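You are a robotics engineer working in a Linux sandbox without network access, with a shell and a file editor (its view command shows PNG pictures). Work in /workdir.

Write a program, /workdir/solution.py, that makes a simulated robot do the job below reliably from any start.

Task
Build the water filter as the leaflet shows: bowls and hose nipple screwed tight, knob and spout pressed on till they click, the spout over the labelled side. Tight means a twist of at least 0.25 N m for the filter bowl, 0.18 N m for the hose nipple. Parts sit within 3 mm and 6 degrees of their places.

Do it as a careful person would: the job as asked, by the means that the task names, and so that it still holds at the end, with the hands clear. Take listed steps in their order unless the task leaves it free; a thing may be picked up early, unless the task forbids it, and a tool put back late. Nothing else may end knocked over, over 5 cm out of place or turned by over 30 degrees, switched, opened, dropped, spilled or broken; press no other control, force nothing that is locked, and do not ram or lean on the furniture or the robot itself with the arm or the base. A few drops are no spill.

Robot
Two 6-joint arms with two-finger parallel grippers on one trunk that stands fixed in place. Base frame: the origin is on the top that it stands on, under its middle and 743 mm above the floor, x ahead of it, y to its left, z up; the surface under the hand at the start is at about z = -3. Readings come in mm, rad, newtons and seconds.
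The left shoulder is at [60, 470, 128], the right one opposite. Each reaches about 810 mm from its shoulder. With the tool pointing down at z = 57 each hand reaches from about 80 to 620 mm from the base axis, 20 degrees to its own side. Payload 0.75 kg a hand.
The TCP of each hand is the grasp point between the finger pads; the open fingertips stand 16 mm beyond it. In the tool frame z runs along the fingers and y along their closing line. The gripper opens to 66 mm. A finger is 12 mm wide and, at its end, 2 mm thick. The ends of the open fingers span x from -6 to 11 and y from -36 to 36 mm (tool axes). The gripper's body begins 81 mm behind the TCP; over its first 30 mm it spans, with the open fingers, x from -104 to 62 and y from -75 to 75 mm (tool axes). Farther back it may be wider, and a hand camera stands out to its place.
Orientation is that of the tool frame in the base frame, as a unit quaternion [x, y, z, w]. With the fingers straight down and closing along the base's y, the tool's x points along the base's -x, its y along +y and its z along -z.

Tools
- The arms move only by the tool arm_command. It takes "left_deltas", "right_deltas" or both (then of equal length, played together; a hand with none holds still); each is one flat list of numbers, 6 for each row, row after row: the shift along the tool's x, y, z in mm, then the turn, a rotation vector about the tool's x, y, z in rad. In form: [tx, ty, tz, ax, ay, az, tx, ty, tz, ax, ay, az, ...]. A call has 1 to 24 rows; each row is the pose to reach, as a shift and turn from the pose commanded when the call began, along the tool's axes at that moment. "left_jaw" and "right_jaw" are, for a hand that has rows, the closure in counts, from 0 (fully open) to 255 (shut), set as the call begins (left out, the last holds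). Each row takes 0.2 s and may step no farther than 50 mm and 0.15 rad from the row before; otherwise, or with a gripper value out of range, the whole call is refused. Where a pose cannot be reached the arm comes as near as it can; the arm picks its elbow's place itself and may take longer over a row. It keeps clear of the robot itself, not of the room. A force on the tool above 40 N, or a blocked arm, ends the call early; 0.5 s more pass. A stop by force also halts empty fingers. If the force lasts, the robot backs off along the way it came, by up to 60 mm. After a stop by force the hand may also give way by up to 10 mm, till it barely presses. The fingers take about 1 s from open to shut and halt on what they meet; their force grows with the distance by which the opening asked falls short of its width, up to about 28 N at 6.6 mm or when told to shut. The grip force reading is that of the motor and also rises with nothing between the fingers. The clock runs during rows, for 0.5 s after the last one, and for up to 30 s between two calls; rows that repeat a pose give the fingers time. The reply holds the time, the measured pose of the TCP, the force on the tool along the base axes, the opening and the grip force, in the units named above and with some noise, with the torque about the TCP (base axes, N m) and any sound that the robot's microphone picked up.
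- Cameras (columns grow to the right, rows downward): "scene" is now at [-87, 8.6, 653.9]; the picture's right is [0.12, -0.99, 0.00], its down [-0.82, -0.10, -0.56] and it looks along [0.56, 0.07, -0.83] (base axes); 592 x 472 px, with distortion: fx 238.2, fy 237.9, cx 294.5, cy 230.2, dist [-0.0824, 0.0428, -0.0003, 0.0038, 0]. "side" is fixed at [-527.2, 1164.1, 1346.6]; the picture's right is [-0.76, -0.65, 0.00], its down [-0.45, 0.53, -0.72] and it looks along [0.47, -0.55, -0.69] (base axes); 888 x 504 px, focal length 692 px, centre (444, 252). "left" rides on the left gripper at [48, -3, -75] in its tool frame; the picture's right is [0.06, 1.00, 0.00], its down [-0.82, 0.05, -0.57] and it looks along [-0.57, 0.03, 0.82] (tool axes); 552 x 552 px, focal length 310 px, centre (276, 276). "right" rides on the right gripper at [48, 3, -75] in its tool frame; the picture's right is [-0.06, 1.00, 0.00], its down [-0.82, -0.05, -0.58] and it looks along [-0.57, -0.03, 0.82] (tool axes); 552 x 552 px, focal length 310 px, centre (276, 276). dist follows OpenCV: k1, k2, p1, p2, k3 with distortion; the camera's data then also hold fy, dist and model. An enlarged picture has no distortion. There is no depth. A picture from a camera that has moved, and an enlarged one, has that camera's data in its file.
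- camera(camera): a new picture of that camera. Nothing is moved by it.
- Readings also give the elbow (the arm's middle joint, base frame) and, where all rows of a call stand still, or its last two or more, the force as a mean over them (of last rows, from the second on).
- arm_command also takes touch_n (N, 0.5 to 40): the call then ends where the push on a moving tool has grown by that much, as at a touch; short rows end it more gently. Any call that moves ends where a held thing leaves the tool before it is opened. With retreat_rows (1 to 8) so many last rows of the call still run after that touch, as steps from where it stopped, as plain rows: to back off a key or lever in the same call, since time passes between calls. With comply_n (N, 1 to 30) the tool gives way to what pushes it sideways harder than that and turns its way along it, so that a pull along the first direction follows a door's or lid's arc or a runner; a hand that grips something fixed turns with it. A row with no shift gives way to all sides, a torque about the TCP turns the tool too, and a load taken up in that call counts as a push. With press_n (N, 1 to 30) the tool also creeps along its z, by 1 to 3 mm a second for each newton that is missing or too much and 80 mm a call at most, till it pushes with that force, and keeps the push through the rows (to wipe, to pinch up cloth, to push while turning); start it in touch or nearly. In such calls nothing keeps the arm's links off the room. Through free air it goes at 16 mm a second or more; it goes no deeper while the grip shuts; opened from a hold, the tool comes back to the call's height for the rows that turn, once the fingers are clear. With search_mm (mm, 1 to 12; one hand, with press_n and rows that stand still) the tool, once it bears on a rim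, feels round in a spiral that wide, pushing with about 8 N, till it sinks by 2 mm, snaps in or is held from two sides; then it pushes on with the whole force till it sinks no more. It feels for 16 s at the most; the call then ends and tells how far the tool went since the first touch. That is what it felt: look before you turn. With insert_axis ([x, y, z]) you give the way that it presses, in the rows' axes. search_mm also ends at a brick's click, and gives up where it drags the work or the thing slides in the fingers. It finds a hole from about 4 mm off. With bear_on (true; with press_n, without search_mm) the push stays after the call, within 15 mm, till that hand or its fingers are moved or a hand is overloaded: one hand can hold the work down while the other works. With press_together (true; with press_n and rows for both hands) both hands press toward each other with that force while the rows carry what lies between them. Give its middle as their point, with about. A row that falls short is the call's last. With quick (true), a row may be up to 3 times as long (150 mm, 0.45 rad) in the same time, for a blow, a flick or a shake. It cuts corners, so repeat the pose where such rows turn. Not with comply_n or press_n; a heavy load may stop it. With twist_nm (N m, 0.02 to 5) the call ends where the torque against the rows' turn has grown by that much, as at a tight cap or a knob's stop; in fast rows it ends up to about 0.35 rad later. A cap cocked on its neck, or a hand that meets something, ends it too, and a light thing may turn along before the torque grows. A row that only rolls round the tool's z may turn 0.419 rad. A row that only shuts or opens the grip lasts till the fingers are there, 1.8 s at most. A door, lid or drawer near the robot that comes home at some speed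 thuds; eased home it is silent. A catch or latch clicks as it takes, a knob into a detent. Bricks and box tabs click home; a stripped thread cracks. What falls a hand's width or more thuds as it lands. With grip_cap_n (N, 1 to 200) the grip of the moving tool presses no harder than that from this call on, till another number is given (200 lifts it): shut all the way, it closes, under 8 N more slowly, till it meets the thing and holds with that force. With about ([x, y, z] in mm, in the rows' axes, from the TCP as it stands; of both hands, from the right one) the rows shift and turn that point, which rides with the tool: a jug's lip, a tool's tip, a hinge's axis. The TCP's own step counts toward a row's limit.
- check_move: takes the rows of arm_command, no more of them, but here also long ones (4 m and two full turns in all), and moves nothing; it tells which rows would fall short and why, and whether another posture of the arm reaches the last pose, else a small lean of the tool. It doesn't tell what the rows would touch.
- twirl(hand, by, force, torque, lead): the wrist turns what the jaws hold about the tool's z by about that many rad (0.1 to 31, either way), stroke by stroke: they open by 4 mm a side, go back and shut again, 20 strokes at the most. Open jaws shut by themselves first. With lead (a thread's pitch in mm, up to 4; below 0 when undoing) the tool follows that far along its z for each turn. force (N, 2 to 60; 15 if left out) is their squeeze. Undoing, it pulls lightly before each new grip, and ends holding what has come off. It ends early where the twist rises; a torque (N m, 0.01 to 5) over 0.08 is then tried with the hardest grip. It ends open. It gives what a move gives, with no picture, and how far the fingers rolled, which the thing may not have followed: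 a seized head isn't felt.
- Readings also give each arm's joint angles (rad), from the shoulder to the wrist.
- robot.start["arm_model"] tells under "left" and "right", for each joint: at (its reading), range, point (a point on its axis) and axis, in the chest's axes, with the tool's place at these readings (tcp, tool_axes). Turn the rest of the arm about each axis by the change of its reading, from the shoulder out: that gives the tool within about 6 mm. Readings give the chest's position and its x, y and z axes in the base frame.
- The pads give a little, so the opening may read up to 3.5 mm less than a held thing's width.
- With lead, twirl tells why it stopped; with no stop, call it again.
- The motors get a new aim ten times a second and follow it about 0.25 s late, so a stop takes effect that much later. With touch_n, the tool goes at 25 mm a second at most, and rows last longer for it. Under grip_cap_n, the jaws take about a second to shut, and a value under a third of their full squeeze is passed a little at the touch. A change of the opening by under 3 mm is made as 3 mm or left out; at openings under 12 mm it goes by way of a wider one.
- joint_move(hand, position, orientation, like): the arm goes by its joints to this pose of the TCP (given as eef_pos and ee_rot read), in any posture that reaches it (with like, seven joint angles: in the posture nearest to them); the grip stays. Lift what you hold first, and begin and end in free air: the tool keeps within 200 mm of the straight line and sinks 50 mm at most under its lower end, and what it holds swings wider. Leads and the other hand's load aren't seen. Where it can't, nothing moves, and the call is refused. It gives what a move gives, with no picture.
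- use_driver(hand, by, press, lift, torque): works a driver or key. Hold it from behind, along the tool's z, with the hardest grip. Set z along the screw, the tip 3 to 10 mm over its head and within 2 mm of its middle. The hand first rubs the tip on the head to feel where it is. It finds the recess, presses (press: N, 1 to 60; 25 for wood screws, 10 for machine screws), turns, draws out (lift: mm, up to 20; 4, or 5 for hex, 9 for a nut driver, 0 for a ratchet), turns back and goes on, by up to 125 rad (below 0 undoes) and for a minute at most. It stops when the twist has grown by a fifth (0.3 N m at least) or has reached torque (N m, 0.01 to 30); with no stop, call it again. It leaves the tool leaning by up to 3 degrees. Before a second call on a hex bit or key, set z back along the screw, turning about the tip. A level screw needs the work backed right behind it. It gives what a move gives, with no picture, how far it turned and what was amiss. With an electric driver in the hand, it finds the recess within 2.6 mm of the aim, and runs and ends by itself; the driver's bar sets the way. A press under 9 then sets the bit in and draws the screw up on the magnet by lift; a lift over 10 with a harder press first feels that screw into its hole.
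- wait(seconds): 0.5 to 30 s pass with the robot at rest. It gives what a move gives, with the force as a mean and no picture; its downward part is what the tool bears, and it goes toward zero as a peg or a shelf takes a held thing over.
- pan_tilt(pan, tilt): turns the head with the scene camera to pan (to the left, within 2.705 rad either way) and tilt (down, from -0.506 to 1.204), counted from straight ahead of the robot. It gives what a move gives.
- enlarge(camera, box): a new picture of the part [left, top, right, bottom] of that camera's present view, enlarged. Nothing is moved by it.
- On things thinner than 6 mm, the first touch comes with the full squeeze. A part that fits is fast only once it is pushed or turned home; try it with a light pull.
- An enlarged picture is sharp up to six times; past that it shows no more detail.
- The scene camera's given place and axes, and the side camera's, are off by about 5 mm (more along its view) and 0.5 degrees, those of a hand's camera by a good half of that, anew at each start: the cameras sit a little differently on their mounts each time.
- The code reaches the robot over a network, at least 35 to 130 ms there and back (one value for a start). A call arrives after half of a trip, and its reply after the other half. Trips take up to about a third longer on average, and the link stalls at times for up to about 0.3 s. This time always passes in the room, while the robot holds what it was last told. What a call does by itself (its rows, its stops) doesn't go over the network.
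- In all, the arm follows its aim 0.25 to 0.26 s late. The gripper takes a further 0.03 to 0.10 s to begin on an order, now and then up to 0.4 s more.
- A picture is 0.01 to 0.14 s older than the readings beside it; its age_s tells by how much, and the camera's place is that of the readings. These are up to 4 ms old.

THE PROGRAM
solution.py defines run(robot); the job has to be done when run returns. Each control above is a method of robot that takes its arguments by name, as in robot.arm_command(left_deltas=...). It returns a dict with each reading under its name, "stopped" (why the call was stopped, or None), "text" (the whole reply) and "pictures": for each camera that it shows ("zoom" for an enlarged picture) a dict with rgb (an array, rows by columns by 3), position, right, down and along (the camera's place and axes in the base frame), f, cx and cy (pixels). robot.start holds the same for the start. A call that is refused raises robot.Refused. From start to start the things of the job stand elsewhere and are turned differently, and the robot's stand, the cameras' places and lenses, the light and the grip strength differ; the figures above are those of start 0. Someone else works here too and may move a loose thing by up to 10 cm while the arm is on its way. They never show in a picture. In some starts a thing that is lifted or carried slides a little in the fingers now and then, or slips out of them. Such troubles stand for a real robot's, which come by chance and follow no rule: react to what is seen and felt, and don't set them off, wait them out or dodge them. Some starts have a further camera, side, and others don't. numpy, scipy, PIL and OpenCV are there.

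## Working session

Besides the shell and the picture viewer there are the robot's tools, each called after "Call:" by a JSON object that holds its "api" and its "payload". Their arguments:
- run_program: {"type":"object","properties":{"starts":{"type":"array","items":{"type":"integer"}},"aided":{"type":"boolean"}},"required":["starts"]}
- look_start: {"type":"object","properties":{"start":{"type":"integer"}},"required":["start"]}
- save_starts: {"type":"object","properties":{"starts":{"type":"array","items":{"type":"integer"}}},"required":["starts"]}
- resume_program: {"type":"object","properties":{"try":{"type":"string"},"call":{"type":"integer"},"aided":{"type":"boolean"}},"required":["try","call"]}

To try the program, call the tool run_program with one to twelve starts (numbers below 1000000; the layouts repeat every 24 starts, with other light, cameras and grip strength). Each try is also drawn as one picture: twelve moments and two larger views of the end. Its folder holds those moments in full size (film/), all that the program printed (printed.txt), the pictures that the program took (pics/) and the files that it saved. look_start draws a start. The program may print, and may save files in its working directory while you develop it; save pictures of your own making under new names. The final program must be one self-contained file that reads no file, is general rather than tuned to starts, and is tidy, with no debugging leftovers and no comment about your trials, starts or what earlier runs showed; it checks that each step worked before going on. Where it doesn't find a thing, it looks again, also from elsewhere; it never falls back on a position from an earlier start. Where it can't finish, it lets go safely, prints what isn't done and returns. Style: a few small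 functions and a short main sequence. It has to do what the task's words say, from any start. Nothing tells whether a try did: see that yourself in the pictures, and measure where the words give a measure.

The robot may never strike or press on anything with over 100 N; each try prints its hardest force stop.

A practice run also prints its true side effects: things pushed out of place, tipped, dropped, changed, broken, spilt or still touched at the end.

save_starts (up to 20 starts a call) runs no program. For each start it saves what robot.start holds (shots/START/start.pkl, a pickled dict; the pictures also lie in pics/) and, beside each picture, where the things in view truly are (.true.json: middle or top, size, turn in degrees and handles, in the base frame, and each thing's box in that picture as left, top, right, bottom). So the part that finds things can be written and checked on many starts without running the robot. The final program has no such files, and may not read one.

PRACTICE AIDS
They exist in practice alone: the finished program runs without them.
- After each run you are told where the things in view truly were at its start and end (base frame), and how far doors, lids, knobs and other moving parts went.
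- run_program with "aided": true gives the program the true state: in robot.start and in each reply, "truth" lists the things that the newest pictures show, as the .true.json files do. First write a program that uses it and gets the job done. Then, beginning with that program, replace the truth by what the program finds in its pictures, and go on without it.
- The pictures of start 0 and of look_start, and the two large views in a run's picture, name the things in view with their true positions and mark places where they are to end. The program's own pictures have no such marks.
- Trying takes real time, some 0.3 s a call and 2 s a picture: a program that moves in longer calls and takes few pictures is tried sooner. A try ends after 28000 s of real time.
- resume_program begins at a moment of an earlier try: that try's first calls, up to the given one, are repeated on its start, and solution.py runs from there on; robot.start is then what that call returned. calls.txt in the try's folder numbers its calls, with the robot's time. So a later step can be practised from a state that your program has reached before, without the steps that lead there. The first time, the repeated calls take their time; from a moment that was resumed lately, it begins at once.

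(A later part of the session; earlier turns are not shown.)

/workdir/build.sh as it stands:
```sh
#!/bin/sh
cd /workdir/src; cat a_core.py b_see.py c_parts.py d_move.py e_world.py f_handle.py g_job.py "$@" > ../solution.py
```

```bash
cd /workdir && ./build.sh && python dev/lint.py; wc -l src/*.py; cat src/a_core.py src/b_see.py
```

```text
unused {'_', 'X'}
unused methods []
1787 lines; longer than 120: [334, 699, 1017, 1149, 1175, 1288, 1552]
  129 src/a_core.py
  307 src/b_see.py
   82 src/c_parts.py
  344 src/d_move.py
  386 src/e_world.py
  279 src/f_handle.py
  260 src/g_job.py
   14 src/x_cal.py
   26 src/x_probe.py
   18 src/x_tiles.py
   93 src/z_dev.py
 1938 total
"""Builds the water filter with two arms.

The filter head is the yardstick: both arms and all cameras are calibrated on it, and every part
is then found, taken, measured in the hand, fitted and checked by matching outlines to pictures.
Lengths are in mm, angles in rad, and poses are 4 x 4 matrices.
"""
import itertools
import re
from dataclasses import dataclass

import cv2
import numpy as np
from numpy.linalg import inv, norm
from scipy.sparse.csgraph import dijkstra
from scipy.spatial.transform import Rotation

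X, Y, Z = range(3)
DEG = np.pi / 180
RANDOM = np.random.default_rng(0)


class Trouble(Exception):
    """A step did not work."""


# ------------------------------------------------------------------ poses and fitting

def to_pose(vector):
    """The pose(s) for a shift followed by a rotation vector."""
    vector = np.asarray(vector, float)
    pose = np.tile(np.eye(4), vector.shape[:-1] + (1, 1))
    turns = Rotation.from_rotvec(vector[..., 3:].reshape(-1, 3)).as_matrix()
    pose[..., :3, :3] = turns.reshape(vector.shape[:-1] + (3, 3))
    pose[..., :3, 3] = vector[..., :3]
    return pose


def to_vector(pose):
    turns = Rotation.from_matrix(pose[..., :3, :3].reshape(-1, 3, 3)).as_rotvec()
    return np.concatenate([pose[..., :3, 3], turns.reshape(pose.shape[:-2] + (3,))], -1)


def shift(x=0.0, y=0.0, z=0.0):
    offset = np.stack(np.broadcast_arrays(x, y, z), -1)
    pose = np.tile(np.eye(4), offset.shape[:-1] + (1, 1))
    pose[..., :3, 3] = offset
    return pose


def spin(axis, angle):
    pose = np.tile(np.eye(4), np.shape(angle) + (1, 1))
    a, b = (axis + 1) % 3, (axis + 2) % 3
    pose[..., a, a] = pose[..., b, b] = np.cos(angle)
    pose[..., b, a], pose[..., a, b] = np.sin(angle), -np.sin(angle)
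    return pose


def apply(pose, points):
    """The points (n x 3) carried by the pose(s)."""
    return points @ np.swapaxes(pose[..., :3, :3], -1, -2) + pose[..., None, :3, 3]


def origin(pose):
    return pose[..., :3, 3]


def lean(pose):
    """The angle between a pose's z axis and the vertical."""
    return np.arccos(np.clip(pose[..., 2, 2], -1, 1))


def unit(vectors):
    return vectors / (norm(vectors, axis=-1, keepdims=True) + 1e-9)


def best(entries):
    """The one of some (score, ...) entries that has the highest score."""
    return max(entries, key=lambda entry: entry[0])


def jacobian(function, x, step=1e-4):
    value = function(x)
    return np.stack([function(x + d) - value for d in step * np.eye(len(x))], -1) / step


def solve(misses, x, outlier, rounds=3):
    """Robust least squares for unknowns of unit spread; misses over `outlier` count less."""
    for _ in range(rounds):
        miss, slope = misses(x), jacobian(misses, x)
        weighted = slope.T / (1 + (miss / outlier) ** 2)
        x = x - np.linalg.solve(weighted @ slope + np.eye(len(x)), weighted @ miss + x)
    return x


# ------------------------------------------------------------------ the arms' kinematics

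LOWEST = np.array([-2.2, -1.7, 0.42, -2.0, 0.3, -2.97])
HIGHEST = np.array([2.2, 1.15, 2.95, 2.0, 2.12, 2.97])
SOFTNESS = np.array([0, 0.16, 0.18, 0.2, 0.6, 0]) * DEG  # per N m
ELBOW_OFFSET, LINK, HAND_LENGTH = 59.55, 300.0, 199.7


def frames(q):
    """Elbow, wrist and tool poses, seen from the shoulder, for joint angles q."""
    q = np.moveaxis(q, -1, 0)
    elbow = spin(Z, q[0]) @ spin(Y, q[1]) @ shift(ELBOW_OFFSET, 0, LINK) @ spin(Y, q[2])
    wrist = elbow @ shift(z=LINK) @ spin(Z, q[3]) @ spin(Y, q[4])
    return elbow, wrist, wrist @ spin(Z, q[5]) @ shift(z=HAND_LENGTH)


def joint_angles(tool):
    """The joint angles for tool pose(s) seen from the shoulder; out of reach, the arm is straight."""
    x, y, z = np.moveaxis(origin(tool) - HAND_LENGTH * tool[..., :3, 2], -1, 0)
    upper, skew = np.hypot(ELBOW_OFFSET, LINK), np.arctan2(ELBOW_OFFSET, LINK)
    cosine = (x * x + y * y + z * z - upper ** 2 - LINK ** 2) / (2 * upper * LINK)
    bend = np.arccos(np.clip(cosine, -1, 1))
    swing = np.arctan2(y, x)
    pitch = np.arctan2(np.hypot(x, y), z) - np.arctan2(LINK * np.sin(bend), upper + LINK * np.cos(bend))
    hand = spin(Y, -pitch - bend) @ spin(Z, -swing) @ tool
    return np.stack([swing, pitch - skew, bend + skew, np.arctan2(hand[..., 1, 2], hand[..., 0, 2]),
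                     lean(hand), np.arctan2(hand[..., 2, 1], -hand[..., 2, 0])], -1)


def sag(q, load=0.0):
    """How far the soft joints give way to the arm's weight and to a load, in N, at the tool."""
    def energy(angles):
        return 1e-3 * np.dot([8.4, 8.4, 3.3 + load], [frame[2, 3] for frame in frames(angles)])
    return -jacobian(energy, q) * SOFTNESS


# ------------------------------------------------------------------ shapes
# A piece gives its outline as an eye sees it: points, and normals that point away from the piece.

def circle(count):
    angles = np.arange(count) * 2 * np.pi / count
    return np.c_[np.cos(angles), np.sin(angles), np.zeros(count)]


class Lathe:
    """A solid of revolution about z; its profile (radius, height) runs anticlockwise."""
    GRID = 4

    def __init__(self, profile, centre=(0, 0, 0), tinted=True):
        self.profile, self.centre, self.tinted = np.array(profile, float), np.array(centre, float), tinted
        self.sides = np.roll(self.profile, -1, 0) - self.profile
        self.normals = unit(self.sides[:, ::-1] * [1, -1])
        self.low = np.array([0, self.profile[:, 1].min() - 1])
        corners = np.round((self.profile - self.low) * self.GRID).astype(np.int32)
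        self.section = cv2.fillPoly(np.zeros(corners.max(0)[::-1] + 3, np.uint8), [corners], 1)

    def hides(self, points, eye):
        middle = self.centre + [0, 0, self.profile[:, 1].mean()]
        size, way = norm(self.profile - [0, self.profile[:, 1].mean()], axis=1).max(), unit(eye - points)
        steps = np.maximum(((middle - points) * way).sum(1)[:, None] + np.arange(-size, size, 1.3), 2)
        sight = points[:, None] - self.centre + way[:, None] * steps[..., None]
        cell = (np.stack([np.hypot(sight[..., 0], sight[..., 1]), sight[..., 2]], -1) - self.low) * self.GRID
        cell = np.clip(cell + 0.5, 0, np.array(self.section.shape[::-1]) - 1).astype(int)
        return self.section[cell[..., 1], cell[..., 0]].any(1)

    def outline(self, eye):
        local, up = eye - self.centre, np.array([0, 0, 1.0])
        found = []
        for (r, z), side, before, after in zip(self.profile, self.sides, np.roll(self.normals, 1, 0), self.normals):
            if r > 0 and before[0] * after[1] > before[1] * after[0] + 0.05:
                spokes = circle(int(16 + 1.5 * r))
                points = spokes * r + up * z
                sight = local - points
                faces = [spokes * n[0] + up * n[1] for n in (before, after)]
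                facing = [(face * sight).sum(1) > 0 for face in faces]
                shows = (facing[0] != facing[1]) | (facing[0] & (before @ after < 0.4))
                outward = unit(faces[0] + faces[1])
                normals = unit(np.cross(np.cross(up, spokes), sight))
                normals *= np.sign((normals * outward).sum(1))[:, None]
                found.append(np.c_[points, normals, outward][shows])
            if after[0] > 0.3 and norm(side) > 3:
                cosine = (after[0] * r - after[1] * (local[2] - z)) / (after[0] * norm(local[:2]) + 1e-9)
                steps = [r, z] + np.linspace(0, 1, int(norm(side) / 2.5) + 3)[1:-1, None] * side
                for sign in (-1, 1) if abs(cosine) < 1 else ():
                    angle = np.arctan2(local[1], local[0]) + sign * np.arccos(cosine)
                    plane = np.array([[np.cos(angle), np.sin(angle), 0], up])
                    found.append(np.c_[steps @ plane, np.tile(after @ plane, (len(steps), 2))])
        found = np.vstack(found)
        points = found[:, :3] + self.centre
        shows = ~self.hides(points + 0.5 * found[:, 6:], eye)
        return points[shows], found[shows, 3:6]


class Block:
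    """A flat polygon, or a convex solid of which the given edges may show."""
    tinted = False

    def __init__(self, corners, edges=((0, 1), (1, 2), (2, 3), (3, 0)), spacing=7.0):
        self.corners, self.edges, self.spacing = np.array(corners, float), edges, spacing

    def outline(self, eye):
        found = [np.zeros((0, 6))]
        for a, b in self.corners[np.array(self.edges)]:
            normal = unit(np.cross(b - a, eye - a))
            offsets = (self.corners - a) @ normal
            if offsets.min() > -1e-4 or offsets.max() < 1e-4:
                points = np.linspace(a, b, int(norm(b - a) / self.spacing) + 3)[1:-1]
                found.append(np.c_[points, np.tile(-np.sign(offsets.sum()) * normal, (len(points), 1))])
        return np.hsplit(np.vstack(found), 2)


class Tube:
    """A bent pipe."""
    tinted = False

    def __init__(self, line, radius):
        self.line, self.radius = np.array(line, float), radius

    def outline(self, eye):
        normals = unit(np.cross(np.gradient(self.line, axis=0), eye - self.line))
        normals = np.r_[normals, -normals]
        return np.r_[self.line, self.line] + self.radius * normals, normals


class Shape:
    """Pieces made to a scale; its core is some points inside the pieces that have its colour."""

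    def __init__(self, pieces, colour='', scale=1.0):
        self.pieces, self.colour, self.scale = pieces, colour, scale
        rims = [piece.outline(np.array([x, 0, 400])) for piece in pieces if piece.tinted for x in (-250, 250)]
        core = np.vstack([points - 1.8 * normals for points, normals in rims] or [np.zeros(3)])
        self.core = scale * core[::len(core) // 30 + 1]

    def outline(self, eye):
        points, normals = zip(*(piece.outline(eye / self.scale) for piece in self.pieces))
        return np.vstack(points) * self.scale, np.vstack(normals)

    def hides(self, points, eye):
        solids = [piece for piece in self.pieces if isinstance(piece, Lathe)]
        return np.any([solid.hides(points / self.scale, eye / self.scale) for solid in solids], 0)


def rectangle(x0, x1, y0, y1, z):
    return [(x0, y0, z), (x1, y0, z), (x1, y1, z), (x0, y1, z)]


def finger_section(opening, back):
    """The corners of the left finger's cross-section, so far back from its tip, in tool axes."""
    return np.array(rectangle(-1.55 - 0.356 * back, 8.61 + 0.195 * back, opening / 2 + 0.12 + 0.098 * back,
                              opening / 2 + 0.94 + 0.461 * back, 17.06 - back))


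def fingers(opening, length):
    corners = np.r_[finger_section(opening, 0), finger_section(opening, length)]
    edges = [(k, (k + 1) % 4) for k in range(4)] + [(k, k + 4) for k in range(4)]
    return Shape([Block(corners * [1, side, 1], edges, 1.5) for side in (1, -1)])


# ------------------------------------------------------------------ pictures

COLOURS = {  # hue in degrees, saturation and value: each from, to
    'blue': ((185, 255), (0.35, 1), (0.12, 1)),
    'green': ((75, 175), (0.3, 1), (0.1, 1)),
    'red': ((335, 388), (0.5, 1), (0.15, 1)),
    'orange': ((355, 405), (0.45, 1), (0.2, 1)),
    'black': ((0, 360), (0, 1), (0, 0.3)),
    'grey': ((0, 360), (0, 0.3), (0.13, 0.8)),
    'white': ((0, 360), (0, 0.35), (0.3, 1)),
    '': ((0, 360), (0, 1), (0, 1)),
}


class View:
    """An undistorted picture with the pose of its camera; it should show at `least` that share of a thing."""

    def __init__(self, picture, pose, least=0.7):
        self.pose, self.focal, self.least = pose, picture['f'], least
        self.centre = np.array([picture['cx'], picture['cy']]) - 0.5
        self.rgb = cv2.GaussianBlur(picture['rgb'].astype(np.float32), (0, 0), 0.8)
        self.clear = np.zeros(self.rgb.shape[:2], np.uint8)
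        self.clear[4:-4, 4:-4] = 1
        self.blockers, self.layers = [], {}

    def project(self, points):
        local = (points - origin(self.pose)) @ self.pose[:3, :3]
        return local[..., :2] / np.maximum(local[..., 2:], 5) * self.focal + self.centre

    def density(self, point):
        """Pixels per mm at a point."""
        return self.focal / max((point - origin(self.pose)) @ self.pose[:3, 2], 30)

    def mask(self, corners):
        hull = cv2.convexHull(np.round(self.project(corners)).astype(np.int32))
        cv2.fillConvexPoly(self.clear, hull, 0)
        cv2.polylines(self.clear, [hull], True, 0, int(1.6 * self.density(corners[0])) + 3)

    def read(self, layer, pixels):
        x, y = (np.clip(pixels[..., k] + 0.5, 0, layer.shape[1 - k] - 1).astype(int) for k in (0, 1))
        return layer[y, x]

    def shows(self, points):
        return self.read(self.clear, self.project(points)) > 0

    def tint(self, colour):
        if colour not in self.layers:
            hue, saturation, value = cv2.split(cv2.cvtColor(self.rgb / 255, cv2.COLOR_RGB2HSV))
            (h0, h1), (s0, s1), (v0, v1) = COLOURS[colour]
            self.layers[colour] = (((hue - h0) % 360 <= h1 - h0) & (s0 <= saturation) & (saturation <= s1)
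                                   & (v0 <= value) & (value <= v1))
        return self.layers[colour]

    def agreement(self, pixels, across, blur):
        """From -1 to 1: how well the edges near the pixels run square to the directions `across`."""
        blur = 1.5 ** round(np.log(max(blur, 1)) / np.log(1.5))
        if blur not in self.layers:
            slope = (cv2.Sobel(self.rgb, -1, 1, 0) + 1j * cv2.Sobel(self.rgb, -1, 0, 1)) / 8
            square = (slope ** 2).sum(2)
            sums = np.dstack([square.real, square.imag, (abs(slope) ** 2).sum(2)]).astype(np.float32)
            sums = cv2.GaussianBlur(sums, (0, 0), blur)
            self.layers[blur] = np.int8(np.round(127 * sums[..., :2] / (sums[..., 2:] + 6 + 14 / blur)))
        grain, square = self.read(self.layers[blur], pixels), (across @ [1, 1j]) ** 2 / 127
        return grain[..., 0] * square.real + grain[..., 1] * square.imag

    def outline(self, shape, pose):
        """The points of the shape's unhidden outline, and its normals in the picture."""
        points, normals = shape.outline(origin(inv(pose) @ self.pose))
        shows = np.ones(len(points), bool)
        for blocker, place in self.blockers:
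            seen_from = inv(place)
            shows &= ~blocker.hides(apply(seen_from @ pose, points + 0.5 * normals), origin(seen_from @ self.pose))
        points, normals = points[shows], normals[shows]
        across = self.project(apply(pose, points + 0.1 * normals)) - self.project(apply(pose, points))
        return points, unit(across)


def colour_match(view, shape, poses):
    """Scores, up to 1, for how much of the shape has its colour at each pose."""
    pixels = view.project(apply(poses, shape.core))
    clear = view.read(view.clear, pixels)
    share = (clear * view.read(view.tint(shape.colour), pixels)).sum(-1) / np.maximum(clear.sum(-1), 0.4 * len(shape.core))
    return np.minimum(share / 0.7, 1) if shape.colour else np.ones_like(share)


def match(view, shape, poses, slack):
    """Scores, up to 1, for how well the shape fits the picture at many like poses, within `slack` mm."""
    middle = poses[len(poses) // 2]
    points, across = (column[::len(column) // 90 + 1] for column in view.outline(shape, middle))
    pixels = view.project(apply(poses, points))
    clear = view.read(view.clear, pixels)
    agreement = (clear * view.agreement(pixels, across, slack * view.density(origin(middle)))).sum(1)
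    return agreement / np.maximum(clear.sum(1), max(view.least * len(points), 10)) * colour_match(view, shape, poses)


def search(view, shape, pose, grid, count, slack=1.5):
    """The best `count` scores and poses for the shape, shifted from a pose by each point of a grid."""
    grid = grid[view.shows(grid + apply(pose, shape.core).mean(0))]
    blocks, found = grid // 45 @ [1000, 1, 0], []
    for block in np.unique(blocks):
        poses = shift(*grid[blocks == block].T) @ pose
        poses = poses[colour_match(view, shape, poses) > 0.5]
        if len(poses):
            scores = match(view, shape, poses, slack)
            found.append((scores.max(), poses[scores.argmax()].copy()))
    return [(score, pose) for score, pose in apart(found)[:count] if score > 0.15]


def apart(found, gap=25):
    """The (score, pose, ...) entries, best first, without those that lie close to a better one."""
    kept = []
    for entry in sorted(found, key=lambda entry: -entry[0]):
        if all(norm(origin(entry[1] - other[1])[:2]) > gap for other in kept):
            kept.append(entry)
    return kept


def hunt(views, shape, pose, spread, frame, slack):
    """A coarse fit: tries ever narrower clouds of poses, spread about `frame` by `spread`."""
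    mean, cloud = np.zeros(6), np.diag(spread)
    for share in np.geomspace(slack, 0.7, 7):
        tries = mean + RANDOM.normal(size=(1201, 6)) @ cloud
        tries[600] = mean
        poses = frame @ to_pose(tries) @ inv(frame) @ pose
        kept = tries[np.argsort(sum(match(view, shape, poses, share) for view in views))[-40:]]
        mean, cloud = kept.mean(0), 1.2 * np.linalg.cholesky(np.cov(kept.T) + np.diag(0.02 * spread + 1e-7) ** 2).T
    return frame @ to_pose(mean) @ inv(frame) @ pose


@dataclass
class Edges:
    """Outline points, and where their edges were found in a picture."""
    view: View
    points: np.ndarray
    pixels: np.ndarray
    across: np.ndarray
    density: float
    expected: float

    def misses(self, pose):
        """How far, in mm, the points at this pose lie from their edges."""
        return ((self.view.project(apply(pose, self.points)) - self.pixels) * self.across).sum(1) / self.density


def find_edges(view, shape, pose, reach):
    points, across = view.outline(shape, pose)
    density = view.density(apply(pose, points).mean(0) if len(points) else origin(pose))
    pixels = view.project(apply(pose, points))
    clear = view.read(view.clear, pixels) > 0
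    expected = max(clear.sum(), 0.35 * len(points), 15)
    points, across, pixels = points[clear], across[clear], pixels[clear]
    if not len(points):
        return Edges(view, points, pixels, across, density, expected)
    span = max(1.5, reach * density)
    steps = np.arange(-int(2 * span) - 3, int(2 * span) + 4) / 2
    line = (pixels[:, None] + across[:, None] * steps[:, None]).astype(np.float32)
    colours = cv2.remap(view.rgb, line, None, cv2.INTER_LINEAR, borderMode=cv2.BORDER_REPLICATE)
    jump = norm(colours[:, 4:] - colours[:, :-4], axis=2)
    left, peak, right, steps = jump[:, :-2], jump[:, 1:-1], jump[:, 2:], steps[3:-3]
    merit = (peak >= left) * (peak >= right) * peak / (peak + 15) * (1 - 0.4 * (steps / span) ** 2)
    pick = np.arange(len(points)), merit.argmax(1)
    between = 0.25 * (left - right)[pick] / np.minimum((left - 2 * peak + right)[pick], -1e-6)
    pixels = pixels + across * (steps[pick[1]] + np.clip(between, -0.5, 0.5))[:, None]
    good = (merit[pick] > 0.2) & (view.agreement(pixels, across, 1.5) > 0.2) & (view.read(view.clear, pixels) > 0)
    return Edges(view, points[good], pixels[good], across[good], density, expected)


def refine(views, shape, pose, spread, frame=None, reaches=(2.5, 1.6, 1.0, 0.6)):
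    """Fits a pose to the edges; it is known within `spread` about `frame`. Also gives the share of edges that fit."""
    frame = pose if frame is None else frame
    rest = inv(frame) @ pose

    def posed(x):
        return frame @ to_pose(x * spread) @ rest

    x = np.zeros(6)
    for reach in reaches:
        found = [find_edges(view, shape, posed(x), reach) for view in views]
        grains = [max(0.2, 0.25 * reach, 0.5 / edges.density) for edges in found]
        x = solve(lambda x: np.concatenate([edges.misses(posed(x)) / (1.5 * grain)
                                            for edges, grain in zip(found, grains)]), x, 0.7, 2)
    fits = sum((abs(edges.misses(posed(x))) < 2 * grain).sum() for edges, grain in zip(found, grains))
    return posed(x), fits / sum(edges.expected for edges in found)
```

```bash
cd /workdir && cat src/c_parts.py src/d_move.py
```

```text
# ------------------------------------------------------------------ the filter, at scale 1
# Head axes: the origin is in the floor of the middle socket, y points to the inlet, the labels lie toward -x.

HEAD_HEIGHT, PLATE_HEIGHT = 39.3, 38.6  # over the table
SOCKETS = [(0, 101), (0, 0), (0, -101)]
INLET, OUTLET, STEM = (-0.3, 184.1), (-37.3, -188.2), (26.5, -188.3)
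SOCKET_RING = [(34, 0), (39, 0), (39, 13.75), (36, 13.75), (34, 11.5)]
SPIGOT = [(0, 0), (7.5, 0), (7.5, 13.6), (4.1, 19.8), (0, 19.8)]
SPOUT_COLLAR = [(12.6, 16), (12.6, 40), (10.6, 40.8), (4.9, 43.7)]
STAND_BOSS = [(0, -6), (19.2, -6), (19.2, 16)]
SPOUT_LINE = ([(0, 0, z) for z in np.linspace(48, 138, 25)]
              + [(32 - 32 * np.cos(a), 0, 141 + 32 * np.sin(a)) for a in np.linspace(0, np.pi, 26)]
              + [(64, 0, z) for z in np.linspace(137, 127, 4)])

SPOUT_LEAN = shift(-0.5) @ spin(Y, 0.03)  # in its stand
RACK_HEIGHT, STAND_HEIGHT = 16.8, 20.0

PIECES = {
    'socket': [Lathe(SOCKET_RING), Lathe(SPIGOT)],
    'head': [Lathe(profile, (*place, 0)) for place in SOCKETS for profile in (SOCKET_RING, SPIGOT)]
    + [Lathe([(7.3, 0), (11.1, 0), (11.1, 19.9), (8.8, 19.9), (7.3, 18.4)], (*INLET, 0), False),
       Block(rectangle(-68.84, 57.65, -228.4, 217.3, -2.27))]
    + [Block(rectangle(-64.08, -52.75, y - 31.14, y + 31.14, 0)) for _, y in SOCKETS[1:]],
    'sieve': [Lathe([(0, 14.7), (10.25, 14.7), (10.25, 17.9), (4.4, 17.9), (4.4, 28.4), (0, 28.4)])],
    'nipple': [Lathe([(0, 0), (16, 0), (16, 22.4), (13.8, 26.8), (5.6, 26.8), (5.6, 39.8), (4.9, 47), (0, 47)])],
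    'seal': [Lathe([30.33, 0] + 2.15 * circle(12)[:, :2] + [0, 2.15])],
    'cartridge': [Lathe([(8.45, 0), (22.2, 0), (22.2, 106.2), (9.65, 106.2), (8.45, 104.6)])],
    'plug': [Lathe([(0, 0), (6.6, 0), (7.6, 2), (7.6, 10.5), (15.9, 10.5), (15.9, 13.7), (6.7, 13.7), (6.7, 26.4),
                    (0, 26.4)])],
    'bowl': [Lathe([(28, 0), (32.8, 0), (32.8, 18.6), (28, 18.6)]),
             Lathe([(0, 128.5), (21, 128.5), (19.1, 148.3), (0, 148.3)])],
    'knob': [Lathe([(0, 0), (16.2, 0), (16.2, 20.2), (14.5, 22.7), (0, 22.7)])],
    'spout': [Lathe([(0, 0), (5, 0), (6, 1.5), (6, 16), *SPOUT_COLLAR, (0, 43.7)]), Tube(SPOUT_LINE, 4.9)],
    'boss': [Lathe([*STAND_BOSS, (0, 16)])],
    'post': [Lathe([*STAND_BOSS, *SPOUT_COLLAR, (4.9, 100), (0, 100)])],
    'stand': [Lathe([*STAND_BOSS, *SPOUT_COLLAR, (0, 43.7)]), Block(rectangle(-37.5, 37.5, -37.5, 37.5, -6), spacing=3),
              Tube(apply(SPOUT_LEAN, np.array(SPOUT_LINE)), 4.9)],
}

FALLEN = {  # how a part that has fallen over lies
    'sieve': [shift(z=6.3) @ spin(Y, 76 * DEG), shift(z=17.7) @ spin(Y, 119 * DEG)],
    'nipple': [shift(z=15.7) @ spin(Y, 90 * DEG)],
    'seal': [],
    'cartridge': [shift(z=22.2) @ spin(Y, 90 * DEG)],
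    'plug': [shift(z=4.9) @ spin(Y, 48 * DEG), shift(z=20.9) @ spin(Y, 126 * DEG)],
    'bowl': [shift(z=33) @ spin(Y, 90 * DEG)],
    'knob': [shift(z=15.7) @ spin(Y, 90 * DEG)],
    'spout': [shift(z=14.9) @ spin(X, side * 93.3 * DEG) for side in (1, -1)],
}


@dataclass
class Kind:
    """A sort of part. Its own heights count from its foot; the last four are its foot's, in head axes."""
    form: str
    colour: str
    count: int
    usual: float  # the score of a clear sighting
    radius: float
    height: float
    waist: float  # the width that the fingers take
    floor: float  # how far down the fingertips go
    force: float  # the most that it is pushed in with while it is held, in N
    top: float  # where it is clear of all that stands in its place
    mouth: float  # where it begins to go in
    rest: float  # where it is let go
    seat: float  # where it ends


KINDS = {
    'sieve': Kind('sieve', 'green', 1, 0.53, 10.4, 28.4, 9.2, 20.8, 8, 19.9, 19.9, 5.1, 5.1),
    'nipple': Kind('nipple', 'grey', 1, 0.52, 15.8, 47.2, 31.6, 10, 0, 33.4, 23, 17, 11.1),
    'seal': Kind('seal', 'red', 3, 0.63, 32.5, 4.3, 4.3, -1.8, 0, 19.8, 17, 17, -0.45),
    'sediment cartridge': Kind('cartridge', 'white', 1, 0.82, 22.3, 106.2, 44.6, 88, 8, 19.8, 19.8, -0.7, -0.7),
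    'carbon cartridge': Kind('cartridge', 'black', 1, 0.82, 22.3, 106.2, 44.6, 88, 8, 19.8, 19.8, -0.7, -0.7),
    'clay cartridge': Kind('cartridge', 'orange', 1, 0.78, 22.3, 106.2, 44.6, 88, 8, 19.8, 19.8, -0.7, -0.7),
    'plug': Kind('plug', 'blue', 3, 0.62, 15.9, 26.4, 13.3, 17.3, 28, 105.5, 105.5, 94.8, 94.8),
    'bowl': Kind('bowl', 'white', 3, 0.8, 33.5, 148.7, 41, 133, 0, 121.4, 13.75, 10.3, 3.3),
    'knob': Kind('knob', 'blue', 1, 0.87, 15.9, 22.7, 31.8, 9, 12, 21.6, 21.6, 10.2, 9.2),
    'spout': Kind('spout', '', 1, 0.5, 13, 178, 9.8, 45, 16, 18.5, 18.5, 4.5, 2.5),
}

# ------------------------------------------------------------------ the robot

def camera_pose(picture):
    pose = shift(*picture['position'])
    pose[:3, :3] = Rotation.from_matrix(np.c_[picture['right'], picture['down'], picture['along']]).as_matrix()
    return pose


class Link:
    """The robot and its newest readings."""

    def __init__(self, robot):
        self.robot, self.readings, self.clicked = robot, robot.start, False

    def call(self, control, **arguments):
        try:
            reply = getattr(self.robot, control)(**arguments)
        except self.robot.Refused as refusal:
            raise Trouble(f'{control} was refused: {refusal}') from refusal
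        if 'left_eef_pos' in reply:
            self.readings = reply
        self.clicked |= bool(re.search('^heard.*(snap|click)', reply['text'], re.MULTILINE))
        return reply


class Camera:
    """Takes enlarged pictures, which have no distortion, and evens out their colours."""

    def __init__(self, link, name, picture):
        self.link, self.name, self.lens, self.gain = link, name, View(picture, np.eye(4)), np.ones(3)

    def shoot(self, pose, point, radius):
        local = apply(inv(pose), point[None])[0]
        size = np.array(self.lens.clear.shape[::-1])
        half = size / 2 * np.clip(2 * radius * self.lens.density(local) / size[0], 1 / 6, 1)
        middle = np.clip(self.lens.project(local), half, size - half)
        box = [int(edge) for edge in np.r_[middle - half, middle + half]]
        picture = self.link.call('enlarge', camera=self.name, box=box)['pictures']['zoom']
        return dict(picture, rgb=picture['rgb'] * self.gain)


class Arm:
    """One arm. Joint angles are as they are read; poses are the true ones, as far as `errors` tells."""
    PARKED = np.array([0, -0.47, 1.71, 0, 1.9, 0])
    LEAST_STEP = np.array([0.12, 0.12, 0.12, 0.03, 0.03, 0.2]) * DEG

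    def __init__(self, link, name):
        self.link, self.name = link, name
        self.shoulder = shift(60, 470 if name == 'left' else -470, 128)
        picture = link.readings['pictures'][name]
        self.camera, self.bracket = Camera(link, name, picture), inv(self.reading) @ camera_pose(picture)
        self.errors = np.zeros(18)  # of the shoulder's pose, the joints' zeros and the camera's mount
        self.droop, self.friction = np.zeros(6), np.array([0.44, 0.55, 0.42, 0.1, 0.14, 0.3]) * DEG
        self.aim, self.aim_known, self.opening = self.reading, False, 66.0
        self.part = self.held = self.source = None  # what it holds, its pose in tool axes, and where it was

    @property
    def reading(self):
        pose = shift(*self.link.readings[self.name + '_eef_pos'])
        pose[:3, :3] = Rotation.from_quat(self.link.readings[self.name + '_ee_rot']).as_matrix()
        return pose

    @property
    def q(self):
        return joint_angles(inv(self.shoulder) @ self.reading)

    @property
    def pose(self):
        return self.tool(self.q)

    @property
    def gap(self):
        return self.link.readings[self.name + '_opening']

    @property
    def force(self):
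        return norm(self.link.readings[self.name + '_force'])

    @property
    def twist(self):
        return self.link.readings[self.name + '_ft_torque'][2]

    @property
    def parked(self):
        return abs(self.q - self.PARKED).max() < 0.1

    def links(self, q):
        base = self.shoulder @ to_pose(self.errors[:6])
        return [base @ frame for frame in frames(q + self.errors[6:12])]

    def tool(self, q):
        return self.links(q)[2]

    def mount(self):
        return self.bracket @ to_pose(self.errors[12:])

    def angles(self, tool):
        return joint_angles(inv(self.shoulder @ to_pose(self.errors[:6])) @ tool) - self.errors[6:12]

    def look(self, point, radius, masked=True, least=0.35):
        """A view of what lies round a point, without what the fingers cover."""
        picture = self.camera.shoot(self.pose @ self.mount(), point, radius)
        tool = self.tool(joint_angles(inv(self.shoulder) @ camera_pose(picture) @ inv(self.bracket)))
        view = View(picture, tool @ self.mount(), least)
        if masked:
            self.mask(view)
        return view

    def mask(self, view):
        for finger in fingers(self.gap, 75).pieces:
            view.mask(apply(view.pose @ inv(self.mount()), finger.corners))

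    def hulls(self):
        """Sets of points that enclose the arm, piece by piece."""
        elbow, wrist, tool = self.links(self.q)
        star = unit(np.array(list(itertools.product((-1, 0, 1), repeat=3))))
        joints = origin(np.array([self.shoulder, elbow, wrist, tool @ shift(z=-130)]))
        return ([np.vstack([a + 48 * star, b + 48 * star]) for a, b in zip(joints, joints[1:])]
                + [apply(tool, ball[:3] + (ball[3] + 3) * star) for ball in HAND_BALLS]
                + [apply(tool, finger.corners) for finger in fingers(self.gap, 75).pieces])

    def send(self, aims, **options):
        """Commands poses in as few calls as it takes; tells why it was stopped, if it was."""
        rows = []
        for before, after in zip([self.aim, *aims], aims):
            step = to_vector(inv(before) @ after)
            count = 1 if abs(step[:5]).max() < 1e-6 else int(max(norm(step[:3]) / 49, norm(step[3:]) / 0.147)) + 1
            rows.extend(before @ to_pose(np.linspace(0, step, count + 1)[1:]))
        for batch in np.array_split(rows, (len(rows) + 23) // 24):
            deltas = {self.name + '_deltas': to_vector(inv(self.aim) @ batch).ravel().tolist(),
                      self.name + '_jaw': int(round(255 * (1 - self.opening / 66)))}
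            stopped = self.link.call('arm_command', **deltas, **options)['stopped']
            if stopped:
                self.aim, self.aim_known = self.reading, False
                return stopped
            self.aim = batch[-1]
        return None

    def follow(self, path, free=True):
        """Runs through joint angles, aiming past sag and friction; in free air it learns both."""
        self.take_aim()
        at, aims = self.q, []
        for q in path:
            way = np.sign(q - at) * (abs(q - at) > 0.7 * self.LEAST_STEP)
            at = np.where(way, q, at)
            aims.append(self.shoulder @ frames(q - sag(q) - self.droop + self.friction * way)[2])
        stopped = self.send(aims + aims[-1:])
        if stopped:
            raise Trouble(f'the {self.name} arm was stopped: {stopped}')
        if free:
            miss = np.clip(self.q - path[-1], -DEG, DEG) * abs(way)
            self.droop += 0.5 * miss
            self.friction = np.clip(self.friction - 0.15 * miss * way, 0, 1.2 * DEG)

    def travel(self, path, room):
        """Goes along a path of joint angles: gently at both ends, and slowly where there is little room."""
        tools = self.tool(path)
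        steps = to_vector(inv(tools[:-1]) @ tools[1:])
        lasts = np.maximum(norm(steps[:, :3], axis=1) / 42, norm(steps[:, 3:], axis=1) / 0.135)
        way = np.r_[0, np.cumsum(lasts / np.clip(room[1:] / 50, 0.25, 1))]
        rows = np.arange(int(way[-1] + 3.5))
        pace = np.cumsum(np.minimum(1, np.minimum(0.35 + 0.35 * rows, 0.04 + 0.3 * rows[::-1] ** 1.5)))
        self.follow(np.transpose([np.interp(pace / pace[-1] * way[-1], way, angle) for angle in path.T]))

    def glide(self, goal, step=15, free=True):
        """Goes straight to a pose."""
        start = self.pose
        way = to_vector(inv(start) @ goal)
        count = int(max(norm(way[:3]) / step, norm(way[3:]) / 0.1) * 1.4) + 1
        shares = np.sin(np.linspace(0, np.pi / 2, count + 1)[1:, None])
        self.follow(self.within_reach(start @ to_pose(shares * way)), free)

    def within_reach(self, tools):
        q = self.angles(tools)
        if (q < LOWEST - [0, 0, 0.15, 0.5, 0.15, 0.07]).any() or (q > HIGHEST + 0.06).any():
            raise Trouble(f'a pose is beyond the {self.name} arm')
        return q

    def nudge(self, goal, tip, free=True):
        """A small step to a pose. Big joints rest where theirs is too small, and the wrist makes up for them at the tip."""
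        q = self.within_reach(goal)
        rest = (self.q - q) * (abs(self.q - q) < self.LEAST_STEP) * [1, 1, 1, 0, 0, 0]
        slope = jacobian(lambda angles: apply(self.tool(angles), tip[None])[0, :2], q)
        wrist = slope[:, 3:5]
        rest[3:5] = -np.linalg.solve(wrist.T @ wrist + 900 * np.eye(2), wrist.T @ slope @ rest)
        self.follow([q + rest], free)

    def miss(self, goal, tip):
        return (apply(self.pose, tip[None]) - apply(goal, tip[None]))[0]

    def settle(self, goal, tip, sideways, upward=1.2):
        """Nudges until the tip (in tool axes) is so close to where the goal has it."""
        for attempt in range(9):
            miss = self.miss(goal, tip) / (1 + 0.08 * attempt)
            if norm(miss[:2]) < sideways and abs(miss[2]) < upward:
                return
            self.nudge(goal, tip)

    def push(self, q, force):
        """Bears straight down with about this force, from a posture in touch."""
        give = sag(q, force) - sag(q)
        way = np.sign(give) * (abs(give) > self.LEAST_STEP)
        return self.send([self.shoulder @ frames(q + give - sag(q) - self.droop + self.friction * way)[2]])

    def grip(self, opening, squeeze=200):
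        self.opening = min(opening, 66)
        self.send([self.aim], grip_cap_n=squeeze)

    def roll(self, angle, pace=0.41, **options):
        count = int(abs(angle) / pace) + 1
        return self.send(list(self.aim @ spin(Z, np.linspace(0, angle, count + 1)[1:])), **options)

    def take_aim(self):
        """Makes the commanded pose known, as it is not at the start or after a stop."""
        if not self.aim_known:
            aim = self.shoulder @ frames(self.q - sag(self.q))[2]
            try:
                self.link.call('joint_move', hand=self.name, position=origin(aim).tolist(),
                               orientation=Rotation.from_matrix(aim[:3, :3]).as_quat().tolist(),
                               like=list(self.link.readings[self.name + '_joint angles']))
            except Trouble:
                return
            self.aim, self.aim_known, self.droop = aim, True, np.zeros(6)

    def withdraw(self):
        """Draws the hand up and in, then swings it aside: safe before anything has been seen."""
        drawn_in = np.where([1, 0, 0, 0, 0, 1], self.q, self.PARKED)
        self.travel(np.r_[np.linspace(self.q, drawn_in, 40), np.linspace(drawn_in, self.PARKED, 40)], np.full(80, 50))


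# ------------------------------------------------------------------ keeping clear

PINCH = np.array([3.5, 0, 13.0])  # where the pads meet a part, in tool axes
HAND_BALLS = np.array([(x, y, -86, 15) for x in (-18, 7) for y in np.linspace(-63, 63, 7)]
                      + [(x, 0, -85, 15) for x in (32, 49)] + [(x, 0, -111, 28) for x in (-45, -66, -87)]
                      + [(0, 0, z, 42) for z in (-125, -160, -200)], float)
NO_LOAD = np.zeros((0, 4))
BERTH, WIDE_BERTH = 22, 45


@dataclass
class Solid:
    """A prism about the z axis of its pose: a rectangle of half sizes `half`, grown by `radius`."""
    pose: np.ndarray
    radius: float
    bottom: float
    top: float
    half: tuple = (0, 0)

    def distance(self, points):
        local = (points - origin(self.pose)) @ self.pose[:3, :3]
        x, y = abs(local[..., 0]) - self.half[0], abs(local[..., 1]) - self.half[1]
        side = np.hypot(np.maximum(x, 0), np.maximum(y, 0)) + np.minimum(np.maximum(x, y), 0) - self.radius
        over = np.maximum(local[..., 2] - self.top, self.bottom - local[..., 2])
        return np.hypot(np.maximum(side, 0), np.maximum(over, 0)) + np.minimum(np.maximum(side, over), 0)


def clearances(arm, q, opening, solids, load=NO_LOAD):
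    """How far hand, forearm and load keep from each solid at each q; the very fingertips may touch."""
    tips = [np.c_[finger_section(opening, back) * [1, side, 1], np.full(4, min(back / 3 - 4, 3))]
            for back in (0, 6, 13, 22, 33, 45, 58, 72) for side in (1, -1)]
    balls = np.vstack([*tips, HAND_BALLS, load])
    elbow, _, tool = arm.links(q)
    points = np.concatenate([apply(tool, balls[:, :3]), apply(elbow, np.outer(np.arange(50, 300, 50), [0, 0, 1]))], -2)
    radii = np.r_[balls[:, 3], np.full(5, 40)]
    room = np.full(q.shape[:-1] + (len(solids),), 80.0)
    for k, solid in enumerate(solids):
        near = solid.distance(origin(tool) - 60 * tool[..., :3, 2]) < 290
        if near.any():
            room[near, k] = (solid.distance(points[near]) - radii).min(-1)
    return room


def reachable(q):
    return ((q > LOWEST) & (q < HIGHEST)).all(-1)


def waypoints(arm, ends):
    """Postures to go by between two others: over and behind both, and high between them."""
    between = ends[0] + np.clip(RANDOM.uniform(-0.5, 1.5, (300, 1)), 0, 1) * (ends[1] - ends[0])
    aside = RANDOM.normal(size=(2, 300)) * RANDOM.uniform(0, 100, 300)
    high = arm.angles(shift(*aside, RANDOM.uniform(10, 280, 300)) @ arm.tool(between))
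    back, up = np.mgrid[0:121:40, 0:161:40].reshape(2, -1)[:, 1:, None]
    exits = arm.angles(shift(z=up) @ arm.tool(ends) @ shift(z=-back)).reshape(-1, 6)
    stops = np.vstack([exits, high[abs(high - between)[:, 5] < 1.5], np.where([1, 0, 0, 0, 0, 1], ends, arm.PARKED)])
    return stops[reachable(stops)]


def route(arm, goal, solids, opening, load=NO_LOAD, up=None, berth=BERTH):
    """A clear way to the goal, as joint angles, and the room along it; `up` (tool axes) is kept from tipping."""
    ends = np.array([arm.q, goal])
    end_room, end_tools = clearances(arm, ends, opening, solids, load) - 2, arm.tool(ends)

    def length(a, b):
        return norm((b - a) * [450, 450, 350, 220, 220, 120], axis=-1)

    def leg(a, b, step):
        return np.linspace(a, b, int(length(a, b) / step) + 3)

    def clear(q):
        tools = arm.tool(q)
        needed = np.min(end_room + berth / 110 * norm(origin(tools[:, None] - end_tools), axis=2, keepdims=True), 1)
        fine = (clearances(arm, q, opening, solids, load) >= np.minimum(needed, berth)).all(1)
        if up is not None:
            fine &= np.arccos(0.999 * tools[:, 2, :3] @ up) < np.arccos(0.999 * end_tools[:, 2, :3] @ up).max() + 0.35
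        return fine

    stops = waypoints(arm, ends)
    stops = np.vstack([ends, stops[clear(stops)]])
    lengths, checked = length(stops[:, None], stops) + 60, set()
    for _ in range(400):
        onward = dijkstra(lengths, indices=1, return_predecessors=True)[1]
        if onward[0] < 0:
            break
        way = [0]
        while way[-1] != 1:
            a, b = way[-1], onward[way[-1]]
            if (a, b) not in checked and not clear(leg(stops[a], stops[b], 14)).all():
                lengths[a, b] = lengths[b, a] = np.inf
                break
            checked.add((a, b))
            way.append(b)
        else:
            path = np.vstack([leg(a, b, 6) for a, b in zip(stops[way], stops[way[1:]])])
            return path, clearances(arm, path, opening, solids, load).min(1)
    if berth > 8:
        return route(arm, goal, solids, opening, load, up, berth / 2)
    raise Trouble(f'the {arm.name} arm finds no clear way')


def strain(arm, tools, opening, solids):
    """What each row of tool poses costs the arm as a straight move: infinite if it can't be done."""
    q = arm.angles(tools)
    fine = reachable(q).all(1) & (np.ptp(q[..., 5], axis=1) < 1)
    costs = np.full(len(q), np.inf)
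    if fine.any():
        q = q[fine]
        room = clearances(arm, q, opening, solids).min(1)
        awkward = (4 * np.maximum(0.9 - q[..., 2], 0) + 0.5 * abs(q[..., 3]) + 3 * np.maximum(0.8 - q[..., 4], 0)
                   + 0.12 * abs(q[..., 5]) + 3 * np.maximum(abs(q[..., 5]) - 2.6, 0))
        costs[fine] = np.where(room.min(1) > 1, awkward.max(1) + (np.maximum(14 - room, 0) ** 2).sum(1) / 25, np.inf)
    return costs
```

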